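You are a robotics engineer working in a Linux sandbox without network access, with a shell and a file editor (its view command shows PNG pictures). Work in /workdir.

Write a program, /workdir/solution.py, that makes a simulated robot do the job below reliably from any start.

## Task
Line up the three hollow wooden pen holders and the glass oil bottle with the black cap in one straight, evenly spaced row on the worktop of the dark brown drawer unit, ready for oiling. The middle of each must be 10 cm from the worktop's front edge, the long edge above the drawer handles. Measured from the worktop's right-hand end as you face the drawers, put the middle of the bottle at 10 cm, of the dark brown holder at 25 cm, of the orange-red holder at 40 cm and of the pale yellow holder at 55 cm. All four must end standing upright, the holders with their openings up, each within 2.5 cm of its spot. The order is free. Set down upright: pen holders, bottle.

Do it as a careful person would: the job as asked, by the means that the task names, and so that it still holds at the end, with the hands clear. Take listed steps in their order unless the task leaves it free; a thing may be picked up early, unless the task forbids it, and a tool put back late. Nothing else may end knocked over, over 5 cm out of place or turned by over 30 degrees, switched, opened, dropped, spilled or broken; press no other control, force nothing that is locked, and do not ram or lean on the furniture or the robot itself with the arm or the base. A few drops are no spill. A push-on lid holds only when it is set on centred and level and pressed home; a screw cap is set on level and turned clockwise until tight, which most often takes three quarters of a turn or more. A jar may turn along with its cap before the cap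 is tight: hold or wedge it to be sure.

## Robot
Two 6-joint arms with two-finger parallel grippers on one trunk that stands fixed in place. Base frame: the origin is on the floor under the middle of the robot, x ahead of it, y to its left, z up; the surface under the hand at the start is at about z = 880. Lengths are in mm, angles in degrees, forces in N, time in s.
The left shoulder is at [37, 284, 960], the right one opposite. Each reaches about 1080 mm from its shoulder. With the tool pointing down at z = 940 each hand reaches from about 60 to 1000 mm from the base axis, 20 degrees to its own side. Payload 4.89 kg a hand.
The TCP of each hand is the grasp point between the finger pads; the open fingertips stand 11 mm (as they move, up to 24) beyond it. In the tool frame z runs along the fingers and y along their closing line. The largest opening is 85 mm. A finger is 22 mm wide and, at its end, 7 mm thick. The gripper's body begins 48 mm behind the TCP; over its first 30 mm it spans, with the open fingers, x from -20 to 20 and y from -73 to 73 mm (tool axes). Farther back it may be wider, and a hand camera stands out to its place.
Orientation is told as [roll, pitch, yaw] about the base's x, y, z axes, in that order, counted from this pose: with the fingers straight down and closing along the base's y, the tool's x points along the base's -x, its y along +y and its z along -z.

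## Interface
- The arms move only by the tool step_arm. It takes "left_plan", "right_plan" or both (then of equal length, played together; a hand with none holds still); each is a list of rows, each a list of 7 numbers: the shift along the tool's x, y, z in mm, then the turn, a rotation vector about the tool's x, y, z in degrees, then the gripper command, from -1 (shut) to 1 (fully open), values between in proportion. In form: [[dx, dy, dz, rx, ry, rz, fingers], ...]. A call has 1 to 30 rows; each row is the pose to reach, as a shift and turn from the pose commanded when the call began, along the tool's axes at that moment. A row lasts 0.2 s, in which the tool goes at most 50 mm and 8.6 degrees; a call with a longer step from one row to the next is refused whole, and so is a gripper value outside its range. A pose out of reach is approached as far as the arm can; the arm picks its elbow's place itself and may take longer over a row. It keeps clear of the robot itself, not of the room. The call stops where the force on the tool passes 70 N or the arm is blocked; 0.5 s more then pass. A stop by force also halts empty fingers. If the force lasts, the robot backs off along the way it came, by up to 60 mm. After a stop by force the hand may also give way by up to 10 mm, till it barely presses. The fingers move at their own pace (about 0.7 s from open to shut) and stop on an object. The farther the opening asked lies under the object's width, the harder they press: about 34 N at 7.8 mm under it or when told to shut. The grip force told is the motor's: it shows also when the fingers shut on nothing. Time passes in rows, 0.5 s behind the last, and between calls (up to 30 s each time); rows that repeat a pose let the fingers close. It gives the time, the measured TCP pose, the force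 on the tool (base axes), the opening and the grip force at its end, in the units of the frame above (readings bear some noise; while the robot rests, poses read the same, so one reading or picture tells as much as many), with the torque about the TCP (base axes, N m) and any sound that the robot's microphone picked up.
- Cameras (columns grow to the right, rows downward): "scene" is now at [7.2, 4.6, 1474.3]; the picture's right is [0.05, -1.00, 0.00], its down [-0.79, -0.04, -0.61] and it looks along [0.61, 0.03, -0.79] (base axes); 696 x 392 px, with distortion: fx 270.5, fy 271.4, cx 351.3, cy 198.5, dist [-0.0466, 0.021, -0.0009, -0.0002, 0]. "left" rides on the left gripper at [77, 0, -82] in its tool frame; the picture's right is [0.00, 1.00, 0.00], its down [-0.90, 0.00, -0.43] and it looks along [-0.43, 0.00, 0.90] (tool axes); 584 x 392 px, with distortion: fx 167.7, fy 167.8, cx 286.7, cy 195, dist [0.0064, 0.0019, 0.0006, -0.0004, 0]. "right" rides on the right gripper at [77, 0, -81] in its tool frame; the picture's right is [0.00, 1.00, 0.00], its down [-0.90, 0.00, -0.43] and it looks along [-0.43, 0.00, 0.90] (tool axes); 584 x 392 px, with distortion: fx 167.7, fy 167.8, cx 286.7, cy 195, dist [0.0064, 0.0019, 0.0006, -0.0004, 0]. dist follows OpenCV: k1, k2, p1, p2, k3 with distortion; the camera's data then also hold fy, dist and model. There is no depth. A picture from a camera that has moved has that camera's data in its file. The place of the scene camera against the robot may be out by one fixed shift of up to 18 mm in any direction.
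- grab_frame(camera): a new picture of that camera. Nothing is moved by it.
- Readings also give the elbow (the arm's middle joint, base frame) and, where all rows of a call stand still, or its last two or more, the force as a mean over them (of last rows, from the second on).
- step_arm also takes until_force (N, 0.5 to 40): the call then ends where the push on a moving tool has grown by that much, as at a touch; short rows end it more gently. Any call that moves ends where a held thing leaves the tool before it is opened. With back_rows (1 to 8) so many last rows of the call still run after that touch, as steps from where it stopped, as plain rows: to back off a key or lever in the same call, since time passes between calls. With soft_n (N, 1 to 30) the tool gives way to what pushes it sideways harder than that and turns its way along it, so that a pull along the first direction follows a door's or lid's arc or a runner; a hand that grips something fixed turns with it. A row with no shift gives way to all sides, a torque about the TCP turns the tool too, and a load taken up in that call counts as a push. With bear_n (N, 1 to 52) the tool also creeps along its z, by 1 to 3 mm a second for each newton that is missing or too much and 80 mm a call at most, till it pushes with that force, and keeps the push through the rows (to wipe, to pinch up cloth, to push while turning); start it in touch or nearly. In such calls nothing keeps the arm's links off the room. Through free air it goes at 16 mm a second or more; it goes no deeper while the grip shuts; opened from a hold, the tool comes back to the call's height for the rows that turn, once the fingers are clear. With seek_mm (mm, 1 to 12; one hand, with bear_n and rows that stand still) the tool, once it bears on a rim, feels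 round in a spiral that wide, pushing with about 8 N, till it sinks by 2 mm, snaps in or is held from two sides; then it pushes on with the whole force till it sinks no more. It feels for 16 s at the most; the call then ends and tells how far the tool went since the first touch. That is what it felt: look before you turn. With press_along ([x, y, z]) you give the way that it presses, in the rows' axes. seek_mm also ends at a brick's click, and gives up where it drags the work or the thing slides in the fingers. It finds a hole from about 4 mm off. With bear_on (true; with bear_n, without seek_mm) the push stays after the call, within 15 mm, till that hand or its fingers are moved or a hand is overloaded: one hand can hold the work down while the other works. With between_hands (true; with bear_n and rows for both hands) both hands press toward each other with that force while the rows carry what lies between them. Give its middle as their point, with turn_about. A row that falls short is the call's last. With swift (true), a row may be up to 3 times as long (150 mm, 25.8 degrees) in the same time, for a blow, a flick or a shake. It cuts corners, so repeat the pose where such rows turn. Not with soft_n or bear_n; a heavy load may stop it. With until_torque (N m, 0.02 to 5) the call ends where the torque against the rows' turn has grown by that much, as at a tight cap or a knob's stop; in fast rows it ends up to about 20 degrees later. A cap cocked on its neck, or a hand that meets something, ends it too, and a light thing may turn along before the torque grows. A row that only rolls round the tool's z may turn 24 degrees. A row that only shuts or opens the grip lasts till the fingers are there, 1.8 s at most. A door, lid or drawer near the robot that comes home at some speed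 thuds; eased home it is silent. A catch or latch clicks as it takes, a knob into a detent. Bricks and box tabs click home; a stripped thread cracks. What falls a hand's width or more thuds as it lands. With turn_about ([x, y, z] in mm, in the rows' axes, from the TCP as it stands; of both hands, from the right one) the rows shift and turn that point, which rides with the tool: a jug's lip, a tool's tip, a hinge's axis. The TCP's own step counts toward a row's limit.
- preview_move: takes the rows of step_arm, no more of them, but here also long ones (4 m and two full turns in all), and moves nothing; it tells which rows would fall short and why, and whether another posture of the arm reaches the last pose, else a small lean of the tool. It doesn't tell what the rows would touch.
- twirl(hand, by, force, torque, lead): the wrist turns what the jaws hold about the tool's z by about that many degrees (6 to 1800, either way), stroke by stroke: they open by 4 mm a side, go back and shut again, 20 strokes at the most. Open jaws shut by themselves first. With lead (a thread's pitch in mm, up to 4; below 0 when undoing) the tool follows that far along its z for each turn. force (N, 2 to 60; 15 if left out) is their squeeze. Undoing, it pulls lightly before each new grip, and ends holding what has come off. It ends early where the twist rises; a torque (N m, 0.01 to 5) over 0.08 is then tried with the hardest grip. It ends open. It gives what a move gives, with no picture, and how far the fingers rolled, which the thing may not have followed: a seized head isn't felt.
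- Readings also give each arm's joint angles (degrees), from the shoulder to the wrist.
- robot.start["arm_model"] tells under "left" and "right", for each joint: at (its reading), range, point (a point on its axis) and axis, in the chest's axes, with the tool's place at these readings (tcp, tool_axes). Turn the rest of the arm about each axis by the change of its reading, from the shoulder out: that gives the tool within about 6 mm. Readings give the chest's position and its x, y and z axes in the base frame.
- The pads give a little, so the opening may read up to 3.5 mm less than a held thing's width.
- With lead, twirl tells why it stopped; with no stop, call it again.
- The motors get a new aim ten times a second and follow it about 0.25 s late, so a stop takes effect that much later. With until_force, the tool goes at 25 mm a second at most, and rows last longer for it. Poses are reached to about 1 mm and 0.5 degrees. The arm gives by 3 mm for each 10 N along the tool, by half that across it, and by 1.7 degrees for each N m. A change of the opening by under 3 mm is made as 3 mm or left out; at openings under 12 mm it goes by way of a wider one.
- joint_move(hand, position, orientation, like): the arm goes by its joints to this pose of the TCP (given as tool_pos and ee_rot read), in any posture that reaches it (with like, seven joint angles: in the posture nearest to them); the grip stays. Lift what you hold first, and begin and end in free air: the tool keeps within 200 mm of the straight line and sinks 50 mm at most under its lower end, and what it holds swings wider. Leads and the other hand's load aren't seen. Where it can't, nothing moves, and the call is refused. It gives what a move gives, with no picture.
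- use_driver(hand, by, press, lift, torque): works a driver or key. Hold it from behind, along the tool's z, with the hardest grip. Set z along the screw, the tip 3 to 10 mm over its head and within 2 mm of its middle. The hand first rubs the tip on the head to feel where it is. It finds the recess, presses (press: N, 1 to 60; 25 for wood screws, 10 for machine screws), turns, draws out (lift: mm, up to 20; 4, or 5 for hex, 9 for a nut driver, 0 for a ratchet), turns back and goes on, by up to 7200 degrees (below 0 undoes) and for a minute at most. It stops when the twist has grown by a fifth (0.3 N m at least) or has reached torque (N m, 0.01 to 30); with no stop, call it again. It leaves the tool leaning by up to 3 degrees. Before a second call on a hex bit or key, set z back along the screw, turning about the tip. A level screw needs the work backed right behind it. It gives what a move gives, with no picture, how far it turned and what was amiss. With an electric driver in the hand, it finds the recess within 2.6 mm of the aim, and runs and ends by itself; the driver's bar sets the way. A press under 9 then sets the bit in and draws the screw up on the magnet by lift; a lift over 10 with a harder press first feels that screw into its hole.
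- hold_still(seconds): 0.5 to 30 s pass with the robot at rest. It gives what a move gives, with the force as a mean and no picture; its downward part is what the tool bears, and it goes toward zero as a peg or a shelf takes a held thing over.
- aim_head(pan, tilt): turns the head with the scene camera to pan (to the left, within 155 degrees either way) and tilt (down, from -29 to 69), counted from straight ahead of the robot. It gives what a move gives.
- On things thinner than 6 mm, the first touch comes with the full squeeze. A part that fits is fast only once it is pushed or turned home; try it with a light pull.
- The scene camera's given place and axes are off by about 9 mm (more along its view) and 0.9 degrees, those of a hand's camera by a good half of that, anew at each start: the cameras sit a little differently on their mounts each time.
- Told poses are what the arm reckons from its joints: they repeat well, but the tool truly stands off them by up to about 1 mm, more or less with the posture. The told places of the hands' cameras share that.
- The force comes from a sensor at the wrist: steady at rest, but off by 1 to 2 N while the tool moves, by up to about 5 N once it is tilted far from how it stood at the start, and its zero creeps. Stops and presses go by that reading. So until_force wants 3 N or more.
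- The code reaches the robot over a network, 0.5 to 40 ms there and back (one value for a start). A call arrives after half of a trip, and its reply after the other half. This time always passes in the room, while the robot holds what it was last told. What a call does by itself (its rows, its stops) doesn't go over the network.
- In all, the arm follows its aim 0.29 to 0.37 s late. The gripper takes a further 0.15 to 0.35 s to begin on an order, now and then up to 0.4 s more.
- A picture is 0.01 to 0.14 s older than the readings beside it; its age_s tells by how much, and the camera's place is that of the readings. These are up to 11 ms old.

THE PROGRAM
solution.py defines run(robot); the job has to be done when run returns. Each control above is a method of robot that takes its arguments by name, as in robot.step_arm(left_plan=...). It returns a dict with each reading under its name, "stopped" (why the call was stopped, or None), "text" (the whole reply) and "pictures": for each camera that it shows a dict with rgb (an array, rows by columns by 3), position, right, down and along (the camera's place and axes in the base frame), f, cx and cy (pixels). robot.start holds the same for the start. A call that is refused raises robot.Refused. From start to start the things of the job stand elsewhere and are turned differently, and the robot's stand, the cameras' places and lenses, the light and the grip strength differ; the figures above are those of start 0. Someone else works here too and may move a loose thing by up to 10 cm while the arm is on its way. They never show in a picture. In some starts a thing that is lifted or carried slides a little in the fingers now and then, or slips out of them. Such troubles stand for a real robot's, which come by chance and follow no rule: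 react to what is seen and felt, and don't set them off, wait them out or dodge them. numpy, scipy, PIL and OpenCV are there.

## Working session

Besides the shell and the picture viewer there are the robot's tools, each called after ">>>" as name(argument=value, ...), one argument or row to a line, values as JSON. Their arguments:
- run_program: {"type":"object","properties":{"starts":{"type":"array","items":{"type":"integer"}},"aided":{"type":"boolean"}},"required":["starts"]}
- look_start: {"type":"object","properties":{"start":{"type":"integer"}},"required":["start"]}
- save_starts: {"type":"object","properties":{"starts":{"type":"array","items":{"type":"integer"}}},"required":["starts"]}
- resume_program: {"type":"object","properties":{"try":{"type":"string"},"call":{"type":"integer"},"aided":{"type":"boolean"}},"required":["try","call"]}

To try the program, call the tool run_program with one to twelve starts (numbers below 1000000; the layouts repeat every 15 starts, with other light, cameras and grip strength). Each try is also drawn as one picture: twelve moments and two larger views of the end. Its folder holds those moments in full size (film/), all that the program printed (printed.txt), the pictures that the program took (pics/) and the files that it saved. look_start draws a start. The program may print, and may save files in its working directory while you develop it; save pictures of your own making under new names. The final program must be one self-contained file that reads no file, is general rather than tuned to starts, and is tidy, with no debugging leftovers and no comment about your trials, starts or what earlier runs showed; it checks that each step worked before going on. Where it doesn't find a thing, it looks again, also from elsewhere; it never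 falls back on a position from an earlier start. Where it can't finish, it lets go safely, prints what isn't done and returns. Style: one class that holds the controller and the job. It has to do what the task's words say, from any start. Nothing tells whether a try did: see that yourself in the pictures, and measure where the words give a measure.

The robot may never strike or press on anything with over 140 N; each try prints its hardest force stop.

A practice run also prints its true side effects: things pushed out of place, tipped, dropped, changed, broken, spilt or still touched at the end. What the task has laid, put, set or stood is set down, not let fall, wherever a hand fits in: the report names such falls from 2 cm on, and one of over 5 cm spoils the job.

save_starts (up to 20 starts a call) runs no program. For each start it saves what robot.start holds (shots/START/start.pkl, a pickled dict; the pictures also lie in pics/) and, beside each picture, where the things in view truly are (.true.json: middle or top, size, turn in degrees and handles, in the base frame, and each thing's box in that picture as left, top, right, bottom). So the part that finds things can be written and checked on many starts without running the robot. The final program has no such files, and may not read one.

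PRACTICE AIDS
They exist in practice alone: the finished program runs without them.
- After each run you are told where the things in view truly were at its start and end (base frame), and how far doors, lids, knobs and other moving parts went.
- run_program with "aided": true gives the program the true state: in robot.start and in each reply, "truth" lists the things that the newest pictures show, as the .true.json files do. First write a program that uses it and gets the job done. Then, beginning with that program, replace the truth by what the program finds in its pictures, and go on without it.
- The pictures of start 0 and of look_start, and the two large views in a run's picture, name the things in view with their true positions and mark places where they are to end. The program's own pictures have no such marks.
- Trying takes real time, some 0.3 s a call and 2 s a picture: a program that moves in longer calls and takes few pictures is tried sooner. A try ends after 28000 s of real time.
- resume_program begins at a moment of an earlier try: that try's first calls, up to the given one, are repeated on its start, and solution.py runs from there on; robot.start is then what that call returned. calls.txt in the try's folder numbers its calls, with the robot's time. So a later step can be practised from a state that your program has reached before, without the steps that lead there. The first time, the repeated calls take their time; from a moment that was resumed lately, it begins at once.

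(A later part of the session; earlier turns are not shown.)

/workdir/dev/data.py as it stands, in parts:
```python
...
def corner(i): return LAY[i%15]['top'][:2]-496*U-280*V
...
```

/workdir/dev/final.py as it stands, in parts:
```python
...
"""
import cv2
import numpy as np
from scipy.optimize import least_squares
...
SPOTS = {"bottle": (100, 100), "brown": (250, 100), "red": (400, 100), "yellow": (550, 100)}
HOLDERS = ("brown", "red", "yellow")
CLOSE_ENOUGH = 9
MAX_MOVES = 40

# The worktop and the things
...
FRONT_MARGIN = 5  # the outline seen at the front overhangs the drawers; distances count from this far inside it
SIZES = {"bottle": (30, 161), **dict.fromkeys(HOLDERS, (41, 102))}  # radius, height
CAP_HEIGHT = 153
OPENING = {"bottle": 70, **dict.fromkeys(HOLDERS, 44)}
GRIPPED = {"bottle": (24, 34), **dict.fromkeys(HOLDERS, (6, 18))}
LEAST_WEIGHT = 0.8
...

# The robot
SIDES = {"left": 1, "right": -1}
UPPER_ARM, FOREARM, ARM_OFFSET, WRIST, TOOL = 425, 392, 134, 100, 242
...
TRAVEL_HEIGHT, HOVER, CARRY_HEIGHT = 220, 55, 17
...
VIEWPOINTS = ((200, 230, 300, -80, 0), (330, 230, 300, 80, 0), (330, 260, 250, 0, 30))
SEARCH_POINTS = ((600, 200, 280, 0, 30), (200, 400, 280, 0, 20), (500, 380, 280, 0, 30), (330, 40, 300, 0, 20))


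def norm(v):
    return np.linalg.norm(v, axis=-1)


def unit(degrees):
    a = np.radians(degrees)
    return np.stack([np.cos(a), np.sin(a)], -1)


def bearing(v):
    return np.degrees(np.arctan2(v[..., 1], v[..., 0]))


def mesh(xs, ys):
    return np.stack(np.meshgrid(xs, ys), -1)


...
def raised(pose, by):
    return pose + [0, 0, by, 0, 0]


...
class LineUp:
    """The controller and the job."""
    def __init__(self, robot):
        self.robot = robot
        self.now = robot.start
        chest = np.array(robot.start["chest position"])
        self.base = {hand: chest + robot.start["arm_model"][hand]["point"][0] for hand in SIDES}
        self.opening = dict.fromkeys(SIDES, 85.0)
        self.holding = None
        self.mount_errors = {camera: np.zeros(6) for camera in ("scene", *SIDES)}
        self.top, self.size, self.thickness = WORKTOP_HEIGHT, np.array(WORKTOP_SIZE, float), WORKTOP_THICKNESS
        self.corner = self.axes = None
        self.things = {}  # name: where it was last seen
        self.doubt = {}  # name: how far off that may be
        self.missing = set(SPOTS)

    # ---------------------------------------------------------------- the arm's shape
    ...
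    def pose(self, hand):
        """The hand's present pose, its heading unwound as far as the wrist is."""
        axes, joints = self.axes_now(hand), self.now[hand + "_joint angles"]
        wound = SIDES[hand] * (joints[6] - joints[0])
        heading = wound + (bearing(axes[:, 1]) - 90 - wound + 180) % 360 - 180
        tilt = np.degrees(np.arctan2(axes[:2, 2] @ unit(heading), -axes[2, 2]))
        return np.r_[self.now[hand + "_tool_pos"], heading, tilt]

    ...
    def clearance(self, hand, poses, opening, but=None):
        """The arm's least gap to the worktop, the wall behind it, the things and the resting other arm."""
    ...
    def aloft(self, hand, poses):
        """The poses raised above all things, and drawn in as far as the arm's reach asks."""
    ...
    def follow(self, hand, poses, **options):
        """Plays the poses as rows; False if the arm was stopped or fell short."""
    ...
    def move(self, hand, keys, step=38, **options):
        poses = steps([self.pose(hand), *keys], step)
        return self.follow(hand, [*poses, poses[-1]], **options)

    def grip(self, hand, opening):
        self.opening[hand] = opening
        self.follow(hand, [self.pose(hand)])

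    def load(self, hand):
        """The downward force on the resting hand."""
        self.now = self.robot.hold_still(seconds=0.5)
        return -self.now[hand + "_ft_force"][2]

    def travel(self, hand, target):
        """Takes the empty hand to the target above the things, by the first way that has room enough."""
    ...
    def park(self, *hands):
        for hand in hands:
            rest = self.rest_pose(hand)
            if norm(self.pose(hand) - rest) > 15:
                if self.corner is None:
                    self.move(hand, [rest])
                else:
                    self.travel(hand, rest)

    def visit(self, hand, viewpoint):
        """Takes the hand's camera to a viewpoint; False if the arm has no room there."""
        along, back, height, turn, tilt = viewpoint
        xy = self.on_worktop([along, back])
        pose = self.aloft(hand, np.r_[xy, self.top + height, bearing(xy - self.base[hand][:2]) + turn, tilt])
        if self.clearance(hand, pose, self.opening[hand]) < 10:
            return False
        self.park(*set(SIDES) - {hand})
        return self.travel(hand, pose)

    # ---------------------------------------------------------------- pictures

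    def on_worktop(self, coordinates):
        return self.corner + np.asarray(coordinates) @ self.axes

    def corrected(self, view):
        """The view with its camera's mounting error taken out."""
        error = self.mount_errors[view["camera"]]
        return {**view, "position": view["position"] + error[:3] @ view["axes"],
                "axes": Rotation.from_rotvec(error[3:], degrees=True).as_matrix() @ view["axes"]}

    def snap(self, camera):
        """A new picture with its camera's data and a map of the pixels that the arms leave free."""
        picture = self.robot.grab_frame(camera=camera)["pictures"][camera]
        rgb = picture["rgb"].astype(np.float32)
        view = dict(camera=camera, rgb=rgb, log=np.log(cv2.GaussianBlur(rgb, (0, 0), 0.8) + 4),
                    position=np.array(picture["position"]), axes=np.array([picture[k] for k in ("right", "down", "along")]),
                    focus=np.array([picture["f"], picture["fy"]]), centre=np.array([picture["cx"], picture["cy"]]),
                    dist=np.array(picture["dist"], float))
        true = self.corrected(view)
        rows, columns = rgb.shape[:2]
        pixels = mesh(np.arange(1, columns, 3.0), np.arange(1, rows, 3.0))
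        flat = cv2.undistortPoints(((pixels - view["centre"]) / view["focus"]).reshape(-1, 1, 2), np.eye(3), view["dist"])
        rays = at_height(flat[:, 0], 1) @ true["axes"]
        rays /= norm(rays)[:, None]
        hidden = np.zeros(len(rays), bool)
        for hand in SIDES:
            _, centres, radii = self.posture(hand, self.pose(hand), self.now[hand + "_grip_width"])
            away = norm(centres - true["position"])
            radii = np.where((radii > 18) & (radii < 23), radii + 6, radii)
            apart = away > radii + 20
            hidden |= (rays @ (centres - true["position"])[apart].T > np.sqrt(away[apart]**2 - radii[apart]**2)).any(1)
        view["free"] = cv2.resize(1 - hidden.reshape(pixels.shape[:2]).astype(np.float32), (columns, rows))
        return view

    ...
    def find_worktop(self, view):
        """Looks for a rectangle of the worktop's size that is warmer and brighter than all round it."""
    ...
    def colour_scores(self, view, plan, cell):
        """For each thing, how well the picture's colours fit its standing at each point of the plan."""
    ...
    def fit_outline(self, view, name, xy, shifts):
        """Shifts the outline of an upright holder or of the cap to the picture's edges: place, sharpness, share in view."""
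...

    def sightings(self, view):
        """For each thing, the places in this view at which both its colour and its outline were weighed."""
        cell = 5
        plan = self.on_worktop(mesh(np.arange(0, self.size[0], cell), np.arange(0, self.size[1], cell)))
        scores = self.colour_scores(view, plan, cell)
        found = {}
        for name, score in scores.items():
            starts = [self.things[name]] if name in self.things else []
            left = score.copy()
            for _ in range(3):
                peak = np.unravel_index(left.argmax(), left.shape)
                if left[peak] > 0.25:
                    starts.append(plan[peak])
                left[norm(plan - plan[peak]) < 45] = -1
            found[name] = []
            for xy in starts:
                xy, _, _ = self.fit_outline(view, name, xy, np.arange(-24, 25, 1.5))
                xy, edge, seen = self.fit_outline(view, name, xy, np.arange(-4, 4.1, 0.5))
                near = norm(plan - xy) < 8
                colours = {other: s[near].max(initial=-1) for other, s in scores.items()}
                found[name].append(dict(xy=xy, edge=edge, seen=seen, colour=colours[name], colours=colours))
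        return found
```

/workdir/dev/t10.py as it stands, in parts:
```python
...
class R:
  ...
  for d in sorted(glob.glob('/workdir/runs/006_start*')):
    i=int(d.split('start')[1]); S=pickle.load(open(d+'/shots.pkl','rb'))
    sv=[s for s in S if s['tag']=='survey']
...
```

View /workdir/dev/a.png

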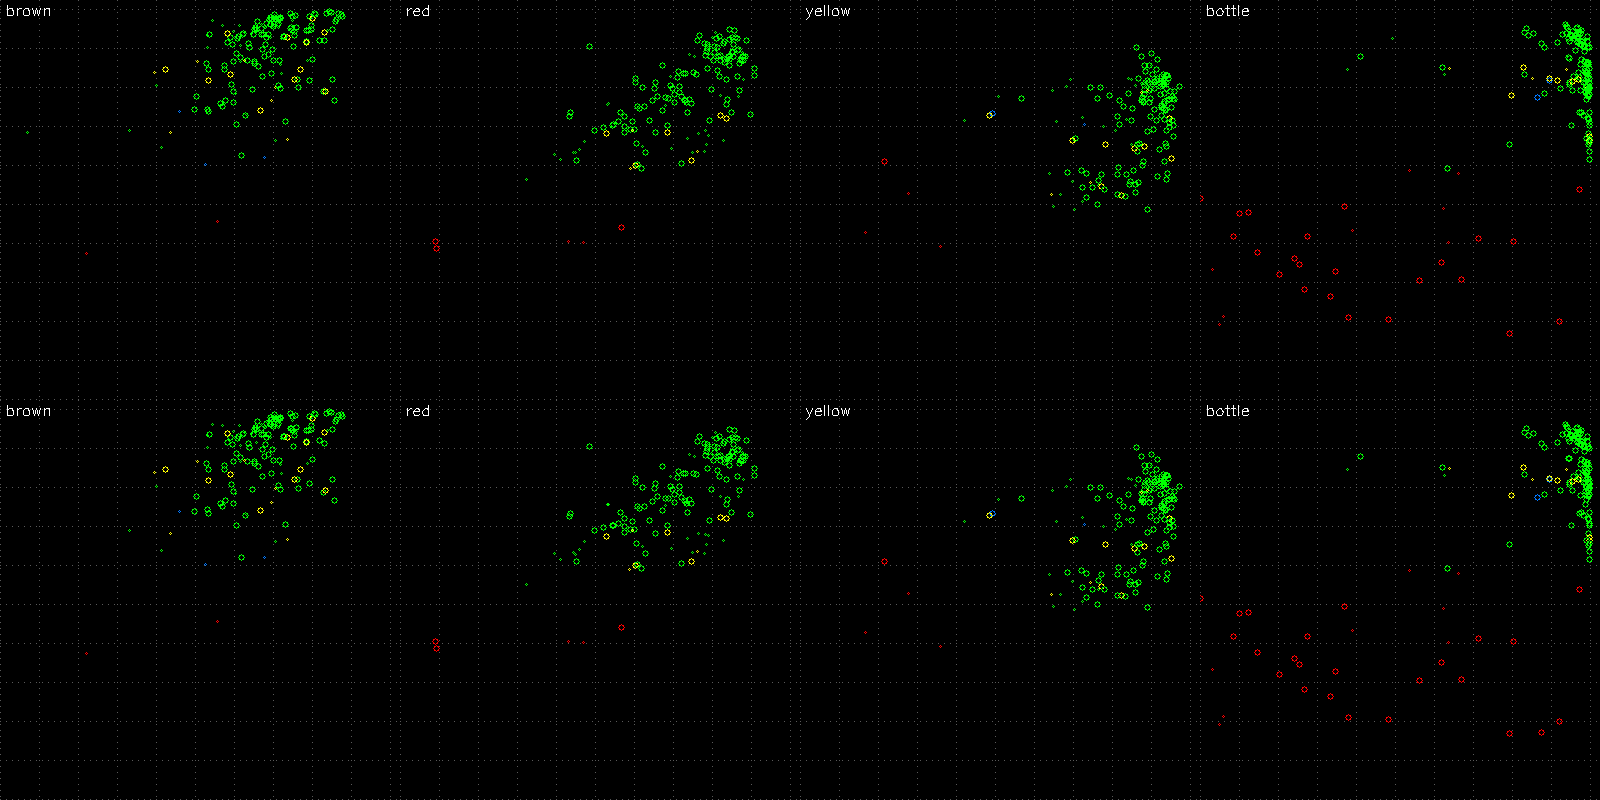

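```bash
cd /workdir/dev; python3 - <<'EOF'
s=open('final.py').read()
s=s[:s.index('    def sightings(self, view):')]
s+='''    def sightings(self, view):
        """The things that the view shows standing upright, each with its place, that place's doubt and the match's merit."""
        cell = 5
        plan = self.on_worktop(mesh(np.arange(0, self.size[0], cell), np.arange(0, self.size[1], cell)))
        found = {}
        for name, score in self.colour_scores(view, plan, cell).items():
            if self.holding and self.holding.name == name:
                continue
            guesses, rest = [], score.copy()
            if np.isfinite(self.doubt[name]):
                guesses.append(self.things[name])
                rest[norm(plan - self.things[name]) > STRAY + self.doubt[name]] = 0
            for _ in range(3):
                peak = np.unravel_index(rest.argmax(), rest.shape)
                if rest[peak] > 0.25:
                    guesses.append(plan[peak])
                rest[norm(plan - plan[peak]) < 45] = 0
            matches = []
            for xy in guesses:
                xy, _, _ = self.fit_outline(view, name, xy, np.arange(-24, 25, 1.5))
                xy, sharpness, seen = self.fit_outline(view, name, xy, np.arange(-4, 4.1, 0.5))
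                colour = score[norm(plan - xy) < 8].max(initial=0)
                if np.all(np.array([sharpness, colour, seen]) > LEAST_MATCH[name]):
                    distance = norm(view["position"] - np.r_[xy, self.top + SIZES[name][1]])
                    doubt = (1 + distance / 120) / seen**2 + (4 if view["camera"] == "scene" else 0)
                    matches.append(Sighting(xy, doubt, sharpness + 0.3 * (colour + seen)))
            if matches:
                found[name] = max(matches, key=lambda match: match.merit)
        return found

    def take_in(self, views):
        """Updates the things' places from the views and tells which things they show."""
        found = [self.sightings(self.corrected(view)) for view in views]
        shown = set().union(*found)
        for name in shown:
            matches = [each[name] for each in found if name in each]
            best = max(matches, key=lambda match: match.merit)
            best = min((match for match in matches if norm(match.xy - best.xy) < 25), key=lambda match: match.doubt)
            if best.doubt < 1.5 * self.doubt[name] or norm(best.xy - self.things[name]) > 2 * best.doubt + self.doubt[name]:
                self.things[name], self.doubt[name] = best.xy, best.doubt
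        return shown

    def look(self, camera):
        return self.take_in([self.snap(camera)])

    def look_round(self, limit):
        """Looks from one place after another until every thing's doubt is under the limit."""
        for viewpoint in LOOKOUTS + VIEWPOINTS:
            for hand in SIDES:
                if max(self.doubt.values()) >= limit and self.visit(hand, viewpoint):
                    self.look(hand)
        return max(self.doubt.values()) < limit

    # ---------------------------------------------------------------- planning

    def spot(self, name):
        return self.on_worktop(np.add(SPOTS[name], [0, FRONT_MARGIN]))

    def off_spot(self):
        return [name for name, xy in self.things.items() if norm(xy - self.spot(name)) > CLOSE_ENOUGH]

    def places(self):
        """A grid of places well inside the worktop's edges."""
        return self.on_worktop(mesh(np.arange(70, self.size[0] - 60, 35), np.arange(70, self.size[1] - 60, 35)).reshape(-1, 2))

    def grasp_pose(self, name, xy, heading, tilt, wall):
        """The pose that has the bottle's cap, or a holder's left (wall 1) or right (-1) wall, between the fingers."""
        heading, tilt, wall = np.broadcast_arrays(heading, tilt, wall)
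        if name == "bottle":
            back, aside, z = 6 * np.sin(np.radians(tilt)), 0 * tilt, CAP_HEIGHT + 6 * np.cos(np.radians(tilt))
        else:
            back, aside, z = 5 * np.clip(tilt / 15, -1, 1), wall * (34 - abs(tilt) / 25), SIZES[name][1] - 8 + abs(tilt) / 9
        at = xy - back[..., None] * unit(heading) + aside[..., None] * unit(heading + 90)
        return np.concatenate([at, np.stack([self.top + z, heading, tilt], -1)], -1)

    def route(self, hand, name, goal):
        """The corners of a short way for a thing that keeps it away from the others, or None."""
        start = self.things[name]
        nodes = np.vstack([start, goal, self.places()])
        far = norm(nodes - self.base[hand][:2])
        nodes = nodes[far <= max(far[0], far[1], 820)]
        a, d = nodes[:, None], nodes[None] - nodes[:, None]
        length = norm(d) + 1e-6
        cost = length + 25
        for other, xy in self.things.items():
            if other != name:
                nearest = a + np.clip(np.sum((xy - a) * d, -1) / length**2, 0, 1)[..., None] * d
                touch = SIZES[name][0] + SIZES[other][0]
                gap = norm(nearest - xy) - touch
                least = np.full(gap.shape, 12.0)
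                least[0] = min(12, norm(start - xy) - touch - 0.5)
                least[1:, 1] = 8
                wish = 70 if other == "bottle" else 45
                cost += np.where(gap < least, np.inf, length * 3 * np.clip(1 - gap / wish, 0, 1) ** 2)
        total, before = dijkstra(cost, indices=0, return_predecessors=True)
        if not np.isfinite(total[1]):
            return None
        path = [1]
        while path[-1]:
            path.append(before[path[-1]])
        return nodes[path[::-1]]

    def carry_poses(self, plan):
        at = np.r_[0, np.cumsum(norm(np.diff(plan.route, axis=0)) + 1e-6)]
        s = np.linspace(0, 1, int(max(at[-1] / 18, abs(plan.drop - plan.pick) / 4)) + 2)
        xy = np.stack([np.interp(s * at[-1], at, k) for k in plan.route.T], -1)
        return raised(self.grasp_pose(plan.name, xy, plan.pick + s * (plan.drop - plan.pick), plan.tilt, plan.wall), CARRY_HEIGHT)

    def plan(self, hand, name, goal):
        """The hold and the route with which this hand best takes the thing to the goal, or None."""
        route = self.route(hand, name, goal)
        if route is None:
            return None
        turn, tilt, wall = np.meshgrid(np.arange(-150, 151, 15.0), [0, 10, 20, 30, 40, 45, -15, -30, -45.0],
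                                       [1] if name == "bottle" else [1, -1], indexing="ij")

        def weigh(xy):
            heading = bearing(xy - self.base[hand][:2]) + turn
            pose = self.grasp_pose(name, xy, heading, tilt, wall)
            hover = raised(pose, HOVER)
            high = self.aloft(hand, hover)
            gap = self.clearance(hand, np.array([pose, hover, (hover + high) / 2, high]), OPENING[name], but=name).min(0)
            cost = 3 * np.clip(40 - gap, 0, 40) + abs(turn) / 8 + norm(high[..., :2] - pose[..., :2]) / 4
            return heading, np.where(gap > 6, cost, np.inf)

        (picks, pick_cost), (drops, drop_cost) = weigh(route[0]), weigh(goal)
        here = self.pose(hand)
        pick_cost += abs(tilt) * np.where(tilt < 0, 1.2, 0.7) + (abs(picks - here[3]) + norm(route[0] - here[:2])) / 20
        for failed in self.failures:
            if (failed.hand, failed.name) == (hand, name):
                pick_cost += 40 * (abs(picks - failed.pick) < 25)
        detour = norm(np.diff(route, axis=0)).sum() - norm(goal - route[0])
        cost = pick_cost[:, None] + drop_cost[None] + abs(picks[:, None] - drops[None]) / 8 + detour / 5
        best, least = None, np.inf
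        for i, j, k, m in zip(*np.unravel_index(np.argsort(cost, axis=None)[:150], cost.shape)):
            if cost[i, j, k, m] >= least:
                break
            plan = Plan(hand, name, route, picks[i, k, m], drops[j, k, m], tilt[i, k, m], wall[i, k, m], cost[i, j, k, m])
            gap = self.clearance(hand, self.carry_poses(plan), 30, but=name).min()
            total = plan.cost + 2 * max(30 - gap, 0)
            if gap > 6 and total < least:
                best, least = plan._replace(cost=total), total
        return best

    def next_plan(self):
        """The easiest move of a thing to its spot; failing that, of the thing most in the way to a free place."""
        def easiest(moves):
            plans = [self.plan(hand, name, goal) for name, goal in moves for hand in SIDES]
            return min(filter(None, plans), key=lambda plan: plan.cost, default=None)

        todo = self.off_spot()
        plan = easiest([(name, self.spot(name)) for name in todo])
        taken = np.array([*self.things.values(), *map(self.spot, SPOTS)])
        free = [xy for xy in sorted(self.places(), key=norm) if norm(taken - xy).min() > 130]

        def room_left_by(name):
            needed = [xy for other in todo if other != name for xy in (self.things[other], self.spot(other))]
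            return min((norm(xy - self.things[name]) for xy in needed), default=0)

        for name in sorted(self.things, key=room_left_by):
            plan = plan or easiest([(name, xy) for xy in free[:20:4]])
        return plan

    # ---------------------------------------------------------------- the job

    def survey(self):
        """Finds and measures the worktop, with the things on it."""
        self.park(*SIDES)
        for pan in (0, -35, 35, -70, 70):
            self.now = self.robot.aim_head(pan=pan, tilt=45)
            view = self.snap("scene")
            if self.find_worktop(view):
                middle = self.on_worktop(self.size / 2)
                self.now = self.robot.aim_head(pan=float(bearing(middle - view["position"][:2])), tilt=45)
                views = [self.snap("scene")]
                if self.fit_worktop(views, (60, 30, 12)):
                    views += [self.snap(hand) for hand in SIDES for viewpoint in VIEWPOINTS if self.visit(hand, viewpoint)]
                    if self.fit_worktop(views, (40, 20, 10, 5)):
                        self.take_in(views)
                        return True
                    self.park(*SIDES)
        return False

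    def holds(self, plan):
        least, most = GRIPPED[plan.name]
        return least < self.now[plan.hand + "_grip_width"] < most

    def pick_pose(self, plan):
        return self.grasp_pose(plan.name, self.things[plan.name], plan.pick, plan.tilt, plan.wall)

    def approach(self, plan):
        """Brings the open hand over the thing; True if its camera shows the thing still where the plan has it."""
        hand, name = plan.hand, plan.name
        self.park(*set(SIDES) - {hand})
        self.opening[hand] = OPENING[name]
        for low in (False, True):
            hover = raised(self.pick_pose(plan), HOVER)
            if not (self.move(hand, [hover], 25) if low else self.travel(hand, self.aloft(hand, hover))):
                self.failures.append(plan)
                return False
            shown = name in self.look(hand)
            if norm(self.things[name] - plan.route[0]) > 7:
                return False
        if not shown:
            self.doubt[name] = np.inf
            self.failures.append(plan)
        return shown

    def take(self, plan):
        """Feels down to the grasp, shuts the hand and lifts the thing; True if it is between the fingers."""
        hand, name = plan.hand, plan.name
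        pose, aimed_at = self.pick_pose(plan), self.things[name]
        if not self.move(hand, [raised(pose, HOVER), pose], 5, until_force=5):
            return False
        self.look(hand)
        if norm(self.things[name] - aimed_at) > 8:
            return False
        self.tare = self.load(hand)
        self.holding = plan
        self.grip(hand, 0)
        return self.holds(plan) and self.move(hand, [raised(pose, CARRY_HEIGHT)], 6)

    def carry(self, plan):
        """Follows the route leg by leg, as long as the thing hangs free in the fingers and the others stay put."""
        poses, before = self.carry_poses(plan), dict(self.things)
        for first in range(0, len(poses), 7):
            if not self.holds(plan) or self.load(plan.hand) - self.tare < LEAST_WEIGHT:
                print(f"The {NAMES[plan.name]} has slipped; it will be taken anew.")
                return
            self.look("scene")
            if any(norm(self.things[name] - xy) > 15 for name, xy in before.items()):
                return
            if not self.follow(plan.hand, poses[first:first + 7]):
                return

    def let_go(self, plan):
        """Lowers a held thing until it stands, opens the hand and rises clear."""
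        hand, name = plan.hand, plan.name
        if self.holding:
            pose = self.pose(hand)
            standing = self.grasp_pose(name, np.zeros(2), pose[3], plan.tilt, plan.wall)
            self.things[name], self.doubt[name] = pose[:2] - standing[:2], UNCHECKED
            if self.holds(plan):
                self.move(hand, [raised(pose, standing[2] - pose[2] - 8)], 2, until_force=3.5)
            if self.now[hand + "_grip_width"] > 3:
                self.grip(hand, OPENING[name])
            self.holding = None
        self.move(hand, [raised(self.pose(hand), HOVER)], 15)

    def transfer(self, plan):
        if not self.approach(plan):
            return
        if self.take(plan):
            self.carry(plan)
        else:
            self.failures.append(plan)
        self.let_go(plan)
        if plan.name not in self.look(plan.hand):
            self.doubt[plan.name] = np.inf

    def find_missing(self):
        if np.inf in self.doubt.values():
            self.park(*SIDES)
            self.look("scene")
        return self.look_round(np.inf)

    def inspect(self):
        """Measures the row anew from above, then takes the hands away and looks once more."""
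        self.doubt = dict.fromkeys(SPOTS, UNCHECKED)
        if not self.look_round(CLOSE_ENOUGH):
            self.doubt = {name: doubt if doubt < UNCHECKED else np.inf for name, doubt in self.doubt.items()}
        self.park(*SIDES)
        self.look("scene")
        return np.inf not in self.doubt.values() and not self.off_spot()

    def line_up(self):
        for _ in range(MAX_MOVES):
            if not self.find_missing():
                return
            if self.off_spot():
                plan = self.next_plan()
                if plan is None:
                    return
                self.transfer(plan)
            elif self.inspect():
                return

    def report(self):
        for name in SPOTS:
            if self.doubt[name] == np.inf:
                print(f"Not done: the {NAMES[name]} was not found standing on the worktop.")
            else:
                verdict = "Not done" if name in self.off_spot() else "Done"
                print(f"{verdict}: the {NAMES[name]} stands {norm(self.things[name] - self.spot(name)):.0f} mm from its spot.")

    def run(self):
        try:
            if self.survey():
                self.line_up()
            else:
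                print("Not done: the worktop was not found.")
        except self.robot.Refused as refusal:
            print("Stopped, as a call was refused:", refusal)
        if self.holding:
            self.let_go(self.holding)
        self.park(*SIDES)
        self.report()


def run(robot):
    LineUp(robot).run()
'''
s=s.replace('import cv2\n','from collections import namedtuple\n\nimport cv2\n',1)
s=s.replace('''HOLDERS = ("brown", "red", "yellow")
CLOSE_ENOUGH = 9
MAX_MOVES = 40
''','''NAMES = {"bottle": "oil bottle", "brown": "dark brown holder", "red": "orange-red holder", "yellow": "pale yellow holder"}
HOLDERS = ("brown", "red", "yellow")
CLOSE_ENOUGH = 9
MAX_MOVES = 40
STRAY = 130  # how far from its last place a thing is looked for before it counts as missing
UNCHECKED = 20  # the doubt of a place that is yet to be confirmed by a picture
''')
s=s.replace('''# The robot
''','''# The least sharpness of outline, fit of colour and share in view at which a thing counts as seen
LEAST_MATCH = {"bottle": (0.5, 0.6, 0.9), "brown": (0.53, 0.3, 0.55), "red": (0.47, 0.25, 0.55), "yellow": (0.42, 0.4, 0.55)}

# The robot
''').replace('}\n\n# The least sharp','}\n# The least sharp')
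s=s.replace('''SEARCH_POINTS = ((600, 200, 280, 0, 30), (200, 400, 280, 0, 20), (500, 380, 280, 0, 30), (330, 40, 300, 0, 20))
''','''LOOKOUTS = ((325, 100, 290, -20, 0), (600, 200, 280, 0, 30), (200, 400, 280, 0, 20), (500, 380, 280, 0, 30))

Sighting = namedtuple("Sighting", "xy doubt merit")
Plan = namedtuple("Plan", "hand name route pick drop tilt wall cost")  # pick and drop are headings
''')
s=s.replace('''        self.holding = None
        self.mount_errors''','''        self.holding = None  # the plan under which a hand is shut on a thing
        self.tare = 0.0
        self.failures = []  # plans whose hold did not work
        self.mount_errors''')
s=s.replace('''        self.doubt = {}  # name: how far off that may be
        self.missing = set(SPOTS)
''','''        self.doubt = dict.fromkeys(SPOTS, np.inf)  # how far off that may be; infinite for a missing thing
''')
s=s.replace("self.move(hand, [rest])","self.move(hand, [raised(self.pose(hand), max(rest[2] - self.pose(hand)[2], 0)), rest])")
open('final.py','w').write(s)
EOF
cat > tail.py <<'EOF'


# ======== development logging ========
import pickle, time, traceback
KEYS = dict(walnut="brown", cherry="red", maple="yellow", bottle="bottle")


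class Spy:
    def __init__(self, robot):
        self.r, self.start, self.Refused = robot, robot.start, robot.Refused
        self.log = open("log.txt", "w")
        self.truth, self.shots, self.state = {}, [], robot.start
        self.note(robot.start)

    def say(self, *a):
        print(*a, file=self.log, flush=True)

    def note(self, reply):
        for t in reply.get("truth", []):
            for k, n in KEYS.items():
                if k in t["name"]:
                    old = self.truth.get(n)
                    self.truth[n] = t
                    if old and (norm(np.subtract(old["centre"], t["centre"])) > 2.5 or abs(old["tilt"] - t["tilt"]) > 1):
                        self.say("      truth", n, old["centre"], "->", t["centre"], "tilt", t["tilt"])

    def __getattr__(self, name):
        def call(**kw):
            reply = getattr(self.r, name)(**kw)
            self.note(reply)
            if name == "grab_frame":
                self.shots.append(dict(cam=kw["camera"], pic=reply["pictures"][kw["camera"]], truth=dict(self.truth), tag=self.tag,
                                       state={k: v for k, v in self.state.items() if k not in ("pictures", "text", "arm_model")}))
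            else:
                self.state = n = reply
                hands = [h for h in SIDES if h + "_plan" in kw]
                for h in hands:
                    self.say("    t", n["t"], h, np.round(n[h + "_tool_pos"]).tolist(), "F", n[h + "_ft_force"], "w", n[h + "_grip_width"], (n["stopped"] or "")[:90],
                             [l for l in n["text"].split("\n") if "sound" in l or "short" in l] or "")
            return reply
        return call


class Dev(LineUp):
    def snap(self, camera):
        self.robot.tag = traceback.extract_stack()[-3].name if traceback.extract_stack()[-2].name == "look" else "survey"
        return super().snap(camera)

    def take_in(self, views):
        before = dict(self.things)
        self.robot.shots[-1]["belief"] = (dict(self.things), dict(self.doubt), self.holding)
        shown = super().take_in(views)
        T = self.robot.truth
        self.robot.say("  look", len(self.robot.shots) - 1, self.robot.tag, views[-1]["camera"], " ".join(
            f"{n}:{'+' if n in shown else '-'}" + (f"d{self.doubt[n]:.0f}" + (f"e{norm(self.things[n] - T[n]['centre'][:2]):.0f}" if n in T else "")
            + (f"JUMP{norm(self.things[n] - before[n]):.0f}" if n in before and norm(self.things[n] - before[n]) > 7 else "") if n in self.things else "") for n in SPOTS))
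        return shown

    def fit_worktop(self, views, reaches):
        ok = super().fit_worktop(views, reaches)
        self.robot.say("fit", ok, len(views), self.corner.round(1), bearing(self.axes[0]).round(2), round(self.top, 1))
        return ok

    def load(self, hand):
        f = super().load(hand)
        self.robot.say("  load", round(f, 2), ("weight %s %.2f" % (self.holding.name, f - self.tare)) if self.holding else "")
        return f

    def transfer(self, p):
        self.robot.say("PLAN", p.hand, p.name, "cost", round(p.cost), "pick/drop/tilt/wall", np.round(p[3:7]).tolist(), p.route.round().tolist())
        n = len(self.failures)
        super().transfer(p)
        if len(self.failures) > n:
            self.robot.say("FAILURE")


def run(robot):
    spy = Spy(robot)
    job = Dev(spy)
    try:
        job.run()
    finally:
        pickle.dump(dict(shots=spy.shots, cal=(job.corner, job.axes, job.top, job.size, job.thickness, job.mount_errors)), open("shots.pkl", "wb"))
EOF
cat final.py tail.py > ../solution.py
cat > t13.py <<'EOF'
from t10 import *
import time
for i in range(15):
    if 'top' not in LAY[i]: print(i,'no top'); continue
    r=R(); r.start=start(i); j=LineUp(r); j.corner=corner(i)-4*U-10*V; j.axes=np.array([U,V]); j.things={n:LAY[i][n][:2] for n in SPOTS}
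    t=time.time(); out=[]
    while j.off_spot() and len(out)<10:
        p=j.next_plan()
        if p is None: out.append('NONE'); break
        out.append(f'{p.hand[0]}:{p.name}:{p.cost:.0f}:t{p.tilt:.0f}'); j.things[p.name]=p.route[-1]
    vis=[(h[0],k) for h in SIDES for k,(a,b,z,tu,ti) in enumerate(LOOKOUTS+VIEWPOINTS) if j.clearance(h,j.aloft(h,np.r_[j.on_worktop([a,b]),880+z,bearing(j.on_worktop([a,b])-j.base[h][:2])+tu,ti]),85)<10]
    print(i,out,round(time.time()-t,1),'no room:',vis)
EOF
python3 t13.py
```

```text
0 ['r:red:5:t0', 'l:yellow:17:t0', 'r:bottle:29:t10', 'l:brown:44:t10'] 3.5 no room: []
1 ['r:red:7:t0', 'l:yellow:27:t10', 'r:bottle:34:t20', 'l:brown:48:t20'] 3.6 no room: []
2 ['r:red:9:t0', 'r:bottle:7:t0', 'l:yellow:28:t0', 'l:brown:41:t0'] 3.8 no room: []
3 ['r:red:6:t0', 'r:bottle:12:t0', 'l:yellow:19:t0', 'l:brown:43:t0'] 3.5 no room: []
4 ['r:red:18:t10', 'r:bottle:22:t10', 'l:yellow:38:t20', 'l:brown:59:t30'] 4.3 no room: []
5 ['r:red:6:t0', 'r:bottle:15:t0', 'l:yellow:25:t0', 'l:brown:46:t20'] 4.4 no room: []
6 ['r:red:13:t0', 'r:bottle:7:t0', 'l:yellow:16:t0', 'l:brown:45:t10'] 3.3 no room: []
7 ['r:red:15:t10', 'r:bottle:23:t10', 'l:yellow:30:t10', 'l:brown:51:t20'] 3.8 no room: []
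8 ['r:red:18:t10', 'r:bottle:15:t0', 'l:yellow:30:t10', 'l:brown:58:t20'] 3.3 no room: []
9 ['r:red:4:t0', 'r:bottle:11:t0', 'l:yellow:18:t0', 'l:brown:38:t0'] 3.8 no room: []
10 ['r:red:19:t10', 'l:yellow:22:t0', 'r:bottle:29:t10', 'l:brown:52:t10'] 3.6 no room: []
11 ['r:red:13:t10', 'l:yellow:20:t0', 'l:brown:28:t0', 'r:bottle:33:t20'] 3.2 no room: []
12 ['r:red:9:t0', 'r:bottle:9:t0', 'l:yellow:29:t0', 'l:brown:41:t0'] 4.1 no room: []
13 ['r:red:8:t0', 'r:bottle:15:t0', 'l:yellow:18:t0', 'l:brown:42:t0'] 3.7 no room: []
14 ['r:red:6:t0', 'l:yellow:21:t0', 'l:brown:37:t10', 'r:bottle:54:t30'] 3.1 no room: []
```

>>> run_program(
  starts=[60,63,68,70,72,73],
  aided=true,
)

```text
start 60: the program crashed; ended at 186 s after 119 calls; force stops 0; side effects: none; picture: runs/007_start60/film.png
truly, at the start (base frame, mm): finished maple pen holder middle [769.0, 54.0, 931.0], turned 135.0 degrees; far drawer unit worktop top [846.0, 74.0, 880.0], turned -135.0 degrees; finished cherry pen holder middle [564.0, -137.0, 931.0], turned 135.0 degrees; finished walnut pen holder middle [882.0, 153.0, 931.0], turned 135.0 degrees; bottle of finishing oil middle [843.0, -151.0, 959.0], turned 62.0 degrees; lid middle [843.0, -151.0, 1033.0], turned 62.0 degrees
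truly, at the end (base frame, mm): finished maple pen holder middle [751.0, 240.0, 931.0], turned 134.0 degrees; far drawer unit worktop top [846.0, 74.0, 880.0], turned -135.0 degrees; finished cherry pen holder middle [642.0, 135.0, 931.0], turned 147.0 degrees; finished walnut pen holder middle [536.0, 29.0, 931.0], turned 113.0 degrees; bottle of finishing oil middle [430.0, -76.0, 959.0], turned 45.0 degrees; lid middle [430.0, -76.0, 1033.0], turned 45.0 degrees
truly, parts that move: top far drawer unit drawer slides from 0 (shut) to 445 (open) mm: 0 at the start, 0 to 0 on the way, 0 at the end; second far drawer unit drawer slides from 0 (shut) to 445 (open) mm: 0 at the start, 0 to 0 on the way, 0 at the end
Done: the oil bottle stands 3 mm from its spot.
Done: the dark brown holder stands 2 mm from its spot.
Done: the orange-red holder stands 1 mm from its spot.
Done: the pale yellow holder stands 2 mm from its spot.
Traceback (most recent call last):
  File "solution.py", line 851, in run
    pickle.dump(dict(shots=spy.shots, cal=(job.corner, job.axes, job.top, job.size, job.thickness, job.mount_errors)), open("shots.pkl", "wb"))
    ~~~~~~~~~~~^^^^^^^^^^^^^^^^^^^^^^^^^^^^^^^^^^^^^^^^^^^^^^^^^^^^^^^^^^^^^^^^^^^^^^^^^^^^^^^^^^^^^^^^^^^^^^^^^^^^^^^^^^^^^^^^^^^^^^^^^^^^^^^^
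_pickle.PicklingError: Can't pickle <class '<run_path>.Plan'>: import of module '<run_path>' failed

start 63: the program crashed; ended at 201 s after 130 calls; force stops 0; side effects: none; picture: runs/007_start63/film.png
truly, at the start (base frame, mm): finished maple pen holder middle [754.0, 110.0, 931.0], turned 135.0 degrees; finished cherry pen holder middle [549.0, -81.0, 931.0], turned 135.0 degrees; finished walnut pen holder middle [868.0, 209.0, 931.0], turned 135.0 degrees; bottle of finishing oil middle [676.0, -185.0, 959.0], turned 179.0 degrees; lid middle [676.0, -185.0, 1033.0], turned 179.0 degrees
truly, at the end (base frame, mm): finished maple pen holder middle [715.0, 275.0, 931.0], turned 146.0 degrees; far drawer unit worktop top [810.0, 109.0, 880.0], turned -135.0 degrees; finished cherry pen holder middle [609.0, 170.0, 931.0], turned 149.0 degrees; finished walnut pen holder middle [504.0, 64.0, 931.0], turned 144.0 degrees; bottle of finishing oil middle [397.0, -45.0, 959.0], turned -169.0 degrees; lid middle [397.0, -45.0, 1033.0], turned -169.0 degrees
truly, parts that move: top far drawer unit drawer slides from 0 (shut) to 445 (open) mm: 0 at the start, 0 to 0 on the way, 0 at the end; second far drawer unit drawer slides from 0 (shut) to 445 (open) mm: 0 at the start, 0 to 0 on the way, 0 at the end
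The dark brown holder has slipped; it will be taken anew.
Done: the oil bottle stands 1 mm from its spot.
Done: the dark brown holder stands 0 mm from its spot.
Done: the orange-red holder stands 1 mm from its spot.
Done: the pale yellow holder stands 0 mm from its spot.
Traceback (most recent call last):
  File "solution.py", line 851, in run
    pickle.dump(dict(shots=spy.shots, cal=(job.corner, job.axes, job.top, job.size, job.thickness, job.mount_errors)), open("shots.pkl", "wb"))
    ~~~~~~~~~~~^^^^^^^^^^^^^^^^^^^^^^^^^^^^^^^^^^^^^^^^^^^^^^^^^^^^^^^^^^^^^^^^^^^^^^^^^^^^^^^^^^^^^^^^^^^^^^^^^^^^^^^^^^^^^^^^^^^^^^^^^^^^^^^^
_pickle.PicklingError: Can't pickle <class '<run_path>.Plan'>: import of module '<run_path>' failed

start 68: the program crashed; ended at 277 s after 152 calls; force stops 0; side effects: none; picture: runs/007_start68/film.png
truly, at the start (base frame, mm): finished maple pen holder middle [841.0, 55.0, 931.0], turned 135.0 degrees; finished cherry pen holder middle [636.0, -136.0, 931.0], turned 135.0 degrees; finished walnut pen holder middle [955.0, 154.0, 931.0], turned 135.0 degrees; bottle of finishing oil middle [762.0, -234.0, 959.0], turned 117.0 degrees; lid middle [762.0, -234.0, 1033.0], turned 117.0 degrees
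truly, at the end (base frame, mm): finished maple pen holder middle [821.0, 240.0, 931.0], turned 146.0 degrees; far drawer unit worktop top [916.0, 74.0, 880.0], turned -135.0 degrees; finished cherry pen holder middle [715.0, 134.0, 931.0], turned 143.0 degrees; finished walnut pen holder middle [608.0, 28.0, 931.0], turned 86.0 degrees; bottle of finishing oil middle [504.0, -79.0, 959.0], turned 124.0 degrees; lid middle [504.0, -79.0, 1033.0], turned 124.0 degrees
truly, parts that move: top far drawer unit drawer slides from 0 (shut) to 445 (open) mm: 0 at the start, 0 to 0 on the way, 0 at the end; second far drawer unit drawer slides from 0 (shut) to 445 (open) mm: 0 at the start, 0 to 0 on the way, 0 at the end
The orange-red holder has slipped; it will be taken anew.
Done: the oil bottle stands 1 mm from its spot.
Done: the dark brown holder stands 3 mm from its spot.
Done: the orange-red holder stands 0 mm from its spot.
Done: the pale yellow holder stands 2 mm from its spot.
Traceback (most recent call last):
  File "solution.py", line 851, in run
    pickle.dump(dict(shots=spy.shots, cal=(job.corner, job.axes, job.top, job.size, job.thickness, job.mount_errors)), open("shots.pkl", "wb"))
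    ~~~~~~~~~~~^^^^^^^^^^^^^^^^^^^^^^^^^^^^^^^^^^^^^^^^^^^^^^^^^^^^^^^^^^^^^^^^^^^^^^^^^^^^^^^^^^^^^^^^^^^^^^^^^^^^^^^^^^^^^^^^^^^^^^^^^^^^^^^^
_pickle.PicklingError: Can't pickle <class '<run_path>.Plan'>: import of module '<run_path>' failed

start 70: the program crashed; ended at 258 s after 142 calls; force stops 0; side effects: none; picture: runs/007_start70/film.png
truly, at the start (base frame, mm): finished maple pen holder middle [827.0, 111.0, 931.0], turned 135.0 degrees; finished cherry pen holder middle [622.0, -80.0, 931.0], turned 135.0 degrees; finished walnut pen holder middle [940.0, 210.0, 931.0], turned 135.0 degrees; bottle of finishing oil middle [817.0, -157.0, 959.0], turned 36.0 degrees; lid middle [817.0, -157.0, 1033.0], turned 36.0 degrees
truly, at the end (base frame, mm): finished maple pen holder middle [784.0, 274.0, 931.0], turned 146.0 degrees; far drawer unit worktop top [881.0, 109.0, 880.0], turned -135.0 degrees; finished cherry pen holder middle [682.0, 171.0, 931.0], turned 141.0 degrees; finished walnut pen holder middle [574.0, 62.0, 931.0], turned 65.0 degrees; bottle of finishing oil middle [468.0, -43.0, 959.0], turned 45.0 degrees; lid middle [468.0, -43.0, 1033.0], turned 45.0 degrees
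truly, parts that move: top far drawer unit drawer slides from 0 (shut) to 445 (open) mm: 0 at the start, 0 to 0 on the way, 0 at the end; second far drawer unit drawer slides from 0 (shut) to 445 (open) mm: 0 at the start, 0 to 0 on the way, 0 at the end
Done: the oil bottle stands 1 mm from its spot.
Done: the dark brown holder stands 1 mm from its spot.
Done: the orange-red holder stands 2 mm from its spot.
Done: the pale yellow holder stands 1 mm from its spot.
Traceback (most recent call last):
  File "solution.py", line 851, in run
    pickle.dump(dict(shots=spy.shots, cal=(job.corner, job.axes, job.top, job.size, job.thickness, job.mount_errors)), open("shots.pkl", "wb"))
    ~~~~~~~~~~~^^^^^^^^^^^^^^^^^^^^^^^^^^^^^^^^^^^^^^^^^^^^^^^^^^^^^^^^^^^^^^^^^^^^^^^^^^^^^^^^^^^^^^^^^^^^^^^^^^^^^^^^^^^^^^^^^^^^^^^^^^^^^^^^
_pickle.PicklingError: Can't pickle <class '<run_path>.Plan'>: import of module '<run_path>' failed

start 72: the program crashed; ended at 173 s after 112 calls; force stops 0; side effects: none; picture: runs/007_start72/film.png
truly, at the start (base frame, mm): finished maple pen holder middle [691.0, 87.0, 931.0], turned 135.0 degrees; far drawer unit worktop top [810.0, 109.0, 880.0], turned -135.0 degrees; finished cherry pen holder middle [486.0, -104.0, 931.0], turned 135.0 degrees; finished walnut pen holder middle [804.0, 186.0, 931.0], turned 135.0 degrees; bottle of finishing oil middle [616.0, -202.0, 959.0], turned -48.0 degrees; lid middle [616.0, -202.0, 1033.0], turned -48.0 degrees
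truly, at the end (base frame, mm): finished maple pen holder middle [715.0, 274.0, 931.0], turned 133.0 degrees; far drawer unit worktop top [810.0, 109.0, 880.0], turned -135.0 degrees; finished cherry pen holder middle [608.0, 169.0, 931.0], turned 142.0 degrees; finished walnut pen holder middle [502.0, 62.0, 931.0], turned 67.0 degrees; bottle of finishing oil middle [399.0, -44.0, 959.0], turned -36.0 degrees; lid middle [399.0, -44.0, 1033.0], turned -36.0 degrees
truly, parts that move: top far drawer unit drawer slides from 0 (shut) to 445 (open) mm: 0 at the start, 0 to 0 on the way, 0 at the end; second far drawer unit drawer slides from 0 (shut) to 445 (open) mm: 0 at the start, 0 to 0 on the way, 0 at the end
Done: the oil bottle stands 2 mm from its spot.
Done: the dark brown holder stands 2 mm from its spot.
Done: the orange-red holder stands 1 mm from its spot.
Done: the pale yellow holder stands 2 mm from its spot.
Traceback (most recent call last):
  File "solution.py", line 851, in run
    pickle.dump(dict(shots=spy.shots, cal=(job.corner, job.axes, job.top, job.size, job.thickness, job.mount_errors)), open("shots.pkl", "wb"))
    ~~~~~~~~~~~^^^^^^^^^^^^^^^^^^^^^^^^^^^^^^^^^^^^^^^^^^^^^^^^^^^^^^^^^^^^^^^^^^^^^^^^^^^^^^^^^^^^^^^^^^^^^^^^^^^^^^^^^^^^^^^^^^^^^^^^^^^^^^^^
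_pickle.PicklingError: Can't pickle <class '<run_path>.Plan'>: import of module '<run_path>' failed

start 73: the program crashed; ended at 284 s after 189 calls; force stops 0; side effects: none; picture: runs/007_start73/film.png
truly, at the start (base frame, mm): finished maple pen holder middle [735.0, 90.0, 931.0], turned 135.0 degrees; far drawer unit worktop top [810.0, 109.0, 880.0], turned -135.0 degrees; finished cherry pen holder middle [530.0, -101.0, 931.0], turned 135.0 degrees; finished walnut pen holder middle [848.0, 189.0, 931.0], turned 135.0 degrees; bottle of finishing oil middle [687.0, -56.0, 959.0], turned 91.0 degrees; lid middle [687.0, -56.0, 1033.0], turned 91.0 degrees
truly, at the end (base frame, mm): finished maple pen holder middle [716.0, 275.0, 931.0], turned 129.0 degrees; far drawer unit worktop top [810.0, 109.0, 880.0], turned -135.0 degrees; finished cherry pen holder middle [609.0, 171.0, 931.0], turned 149.0 degrees; finished walnut pen holder middle [503.0, 64.0, 931.0], turned 96.0 degrees; bottle of finishing oil middle [395.0, -42.0, 959.0], turned 95.0 degrees; lid middle [395.0, -42.0, 1033.0], turned 95.0 degrees
truly, parts that move: top far drawer unit drawer slides from 0 (shut) to 445 (open) mm: 0 at the start, 0 to 0 on the way, 0 at the end; second far drawer unit drawer slides from 0 (shut) to 445 (open) mm: 0 at the start, 0 to 0 on the way, 0 at the end
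Done: the oil bottle stands 2 mm from its spot.
Done: the dark brown holder stands 1 mm from its spot.
Done: the orange-red holder stands 1 mm from its spot.
Done: the pale yellow holder stands 2 mm from its spot.
Traceback (most recent call last):
  File "solution.py", line 851, in run
    pickle.dump(dict(shots=spy.shots, cal=(job.corner, job.axes, job.top, job.size, job.thickness, job.mount_errors)), open("shots.pkl", "wb"))
    ~~~~~~~~~~~^^^^^^^^^^^^^^^^^^^^^^^^^^^^^^^^^^^^^^^^^^^^^^^^^^^^^^^^^^^^^^^^^^^^^^^^^^^^^^^^^^^^^^^^^^^^^^^^^^^^^^^^^^^^^^^^^^^^^^^^^^^^^^^^
_pickle.PicklingError: Can't pickle <class '<run_path>.Plan'>: import of module '<run_path>' failed
```

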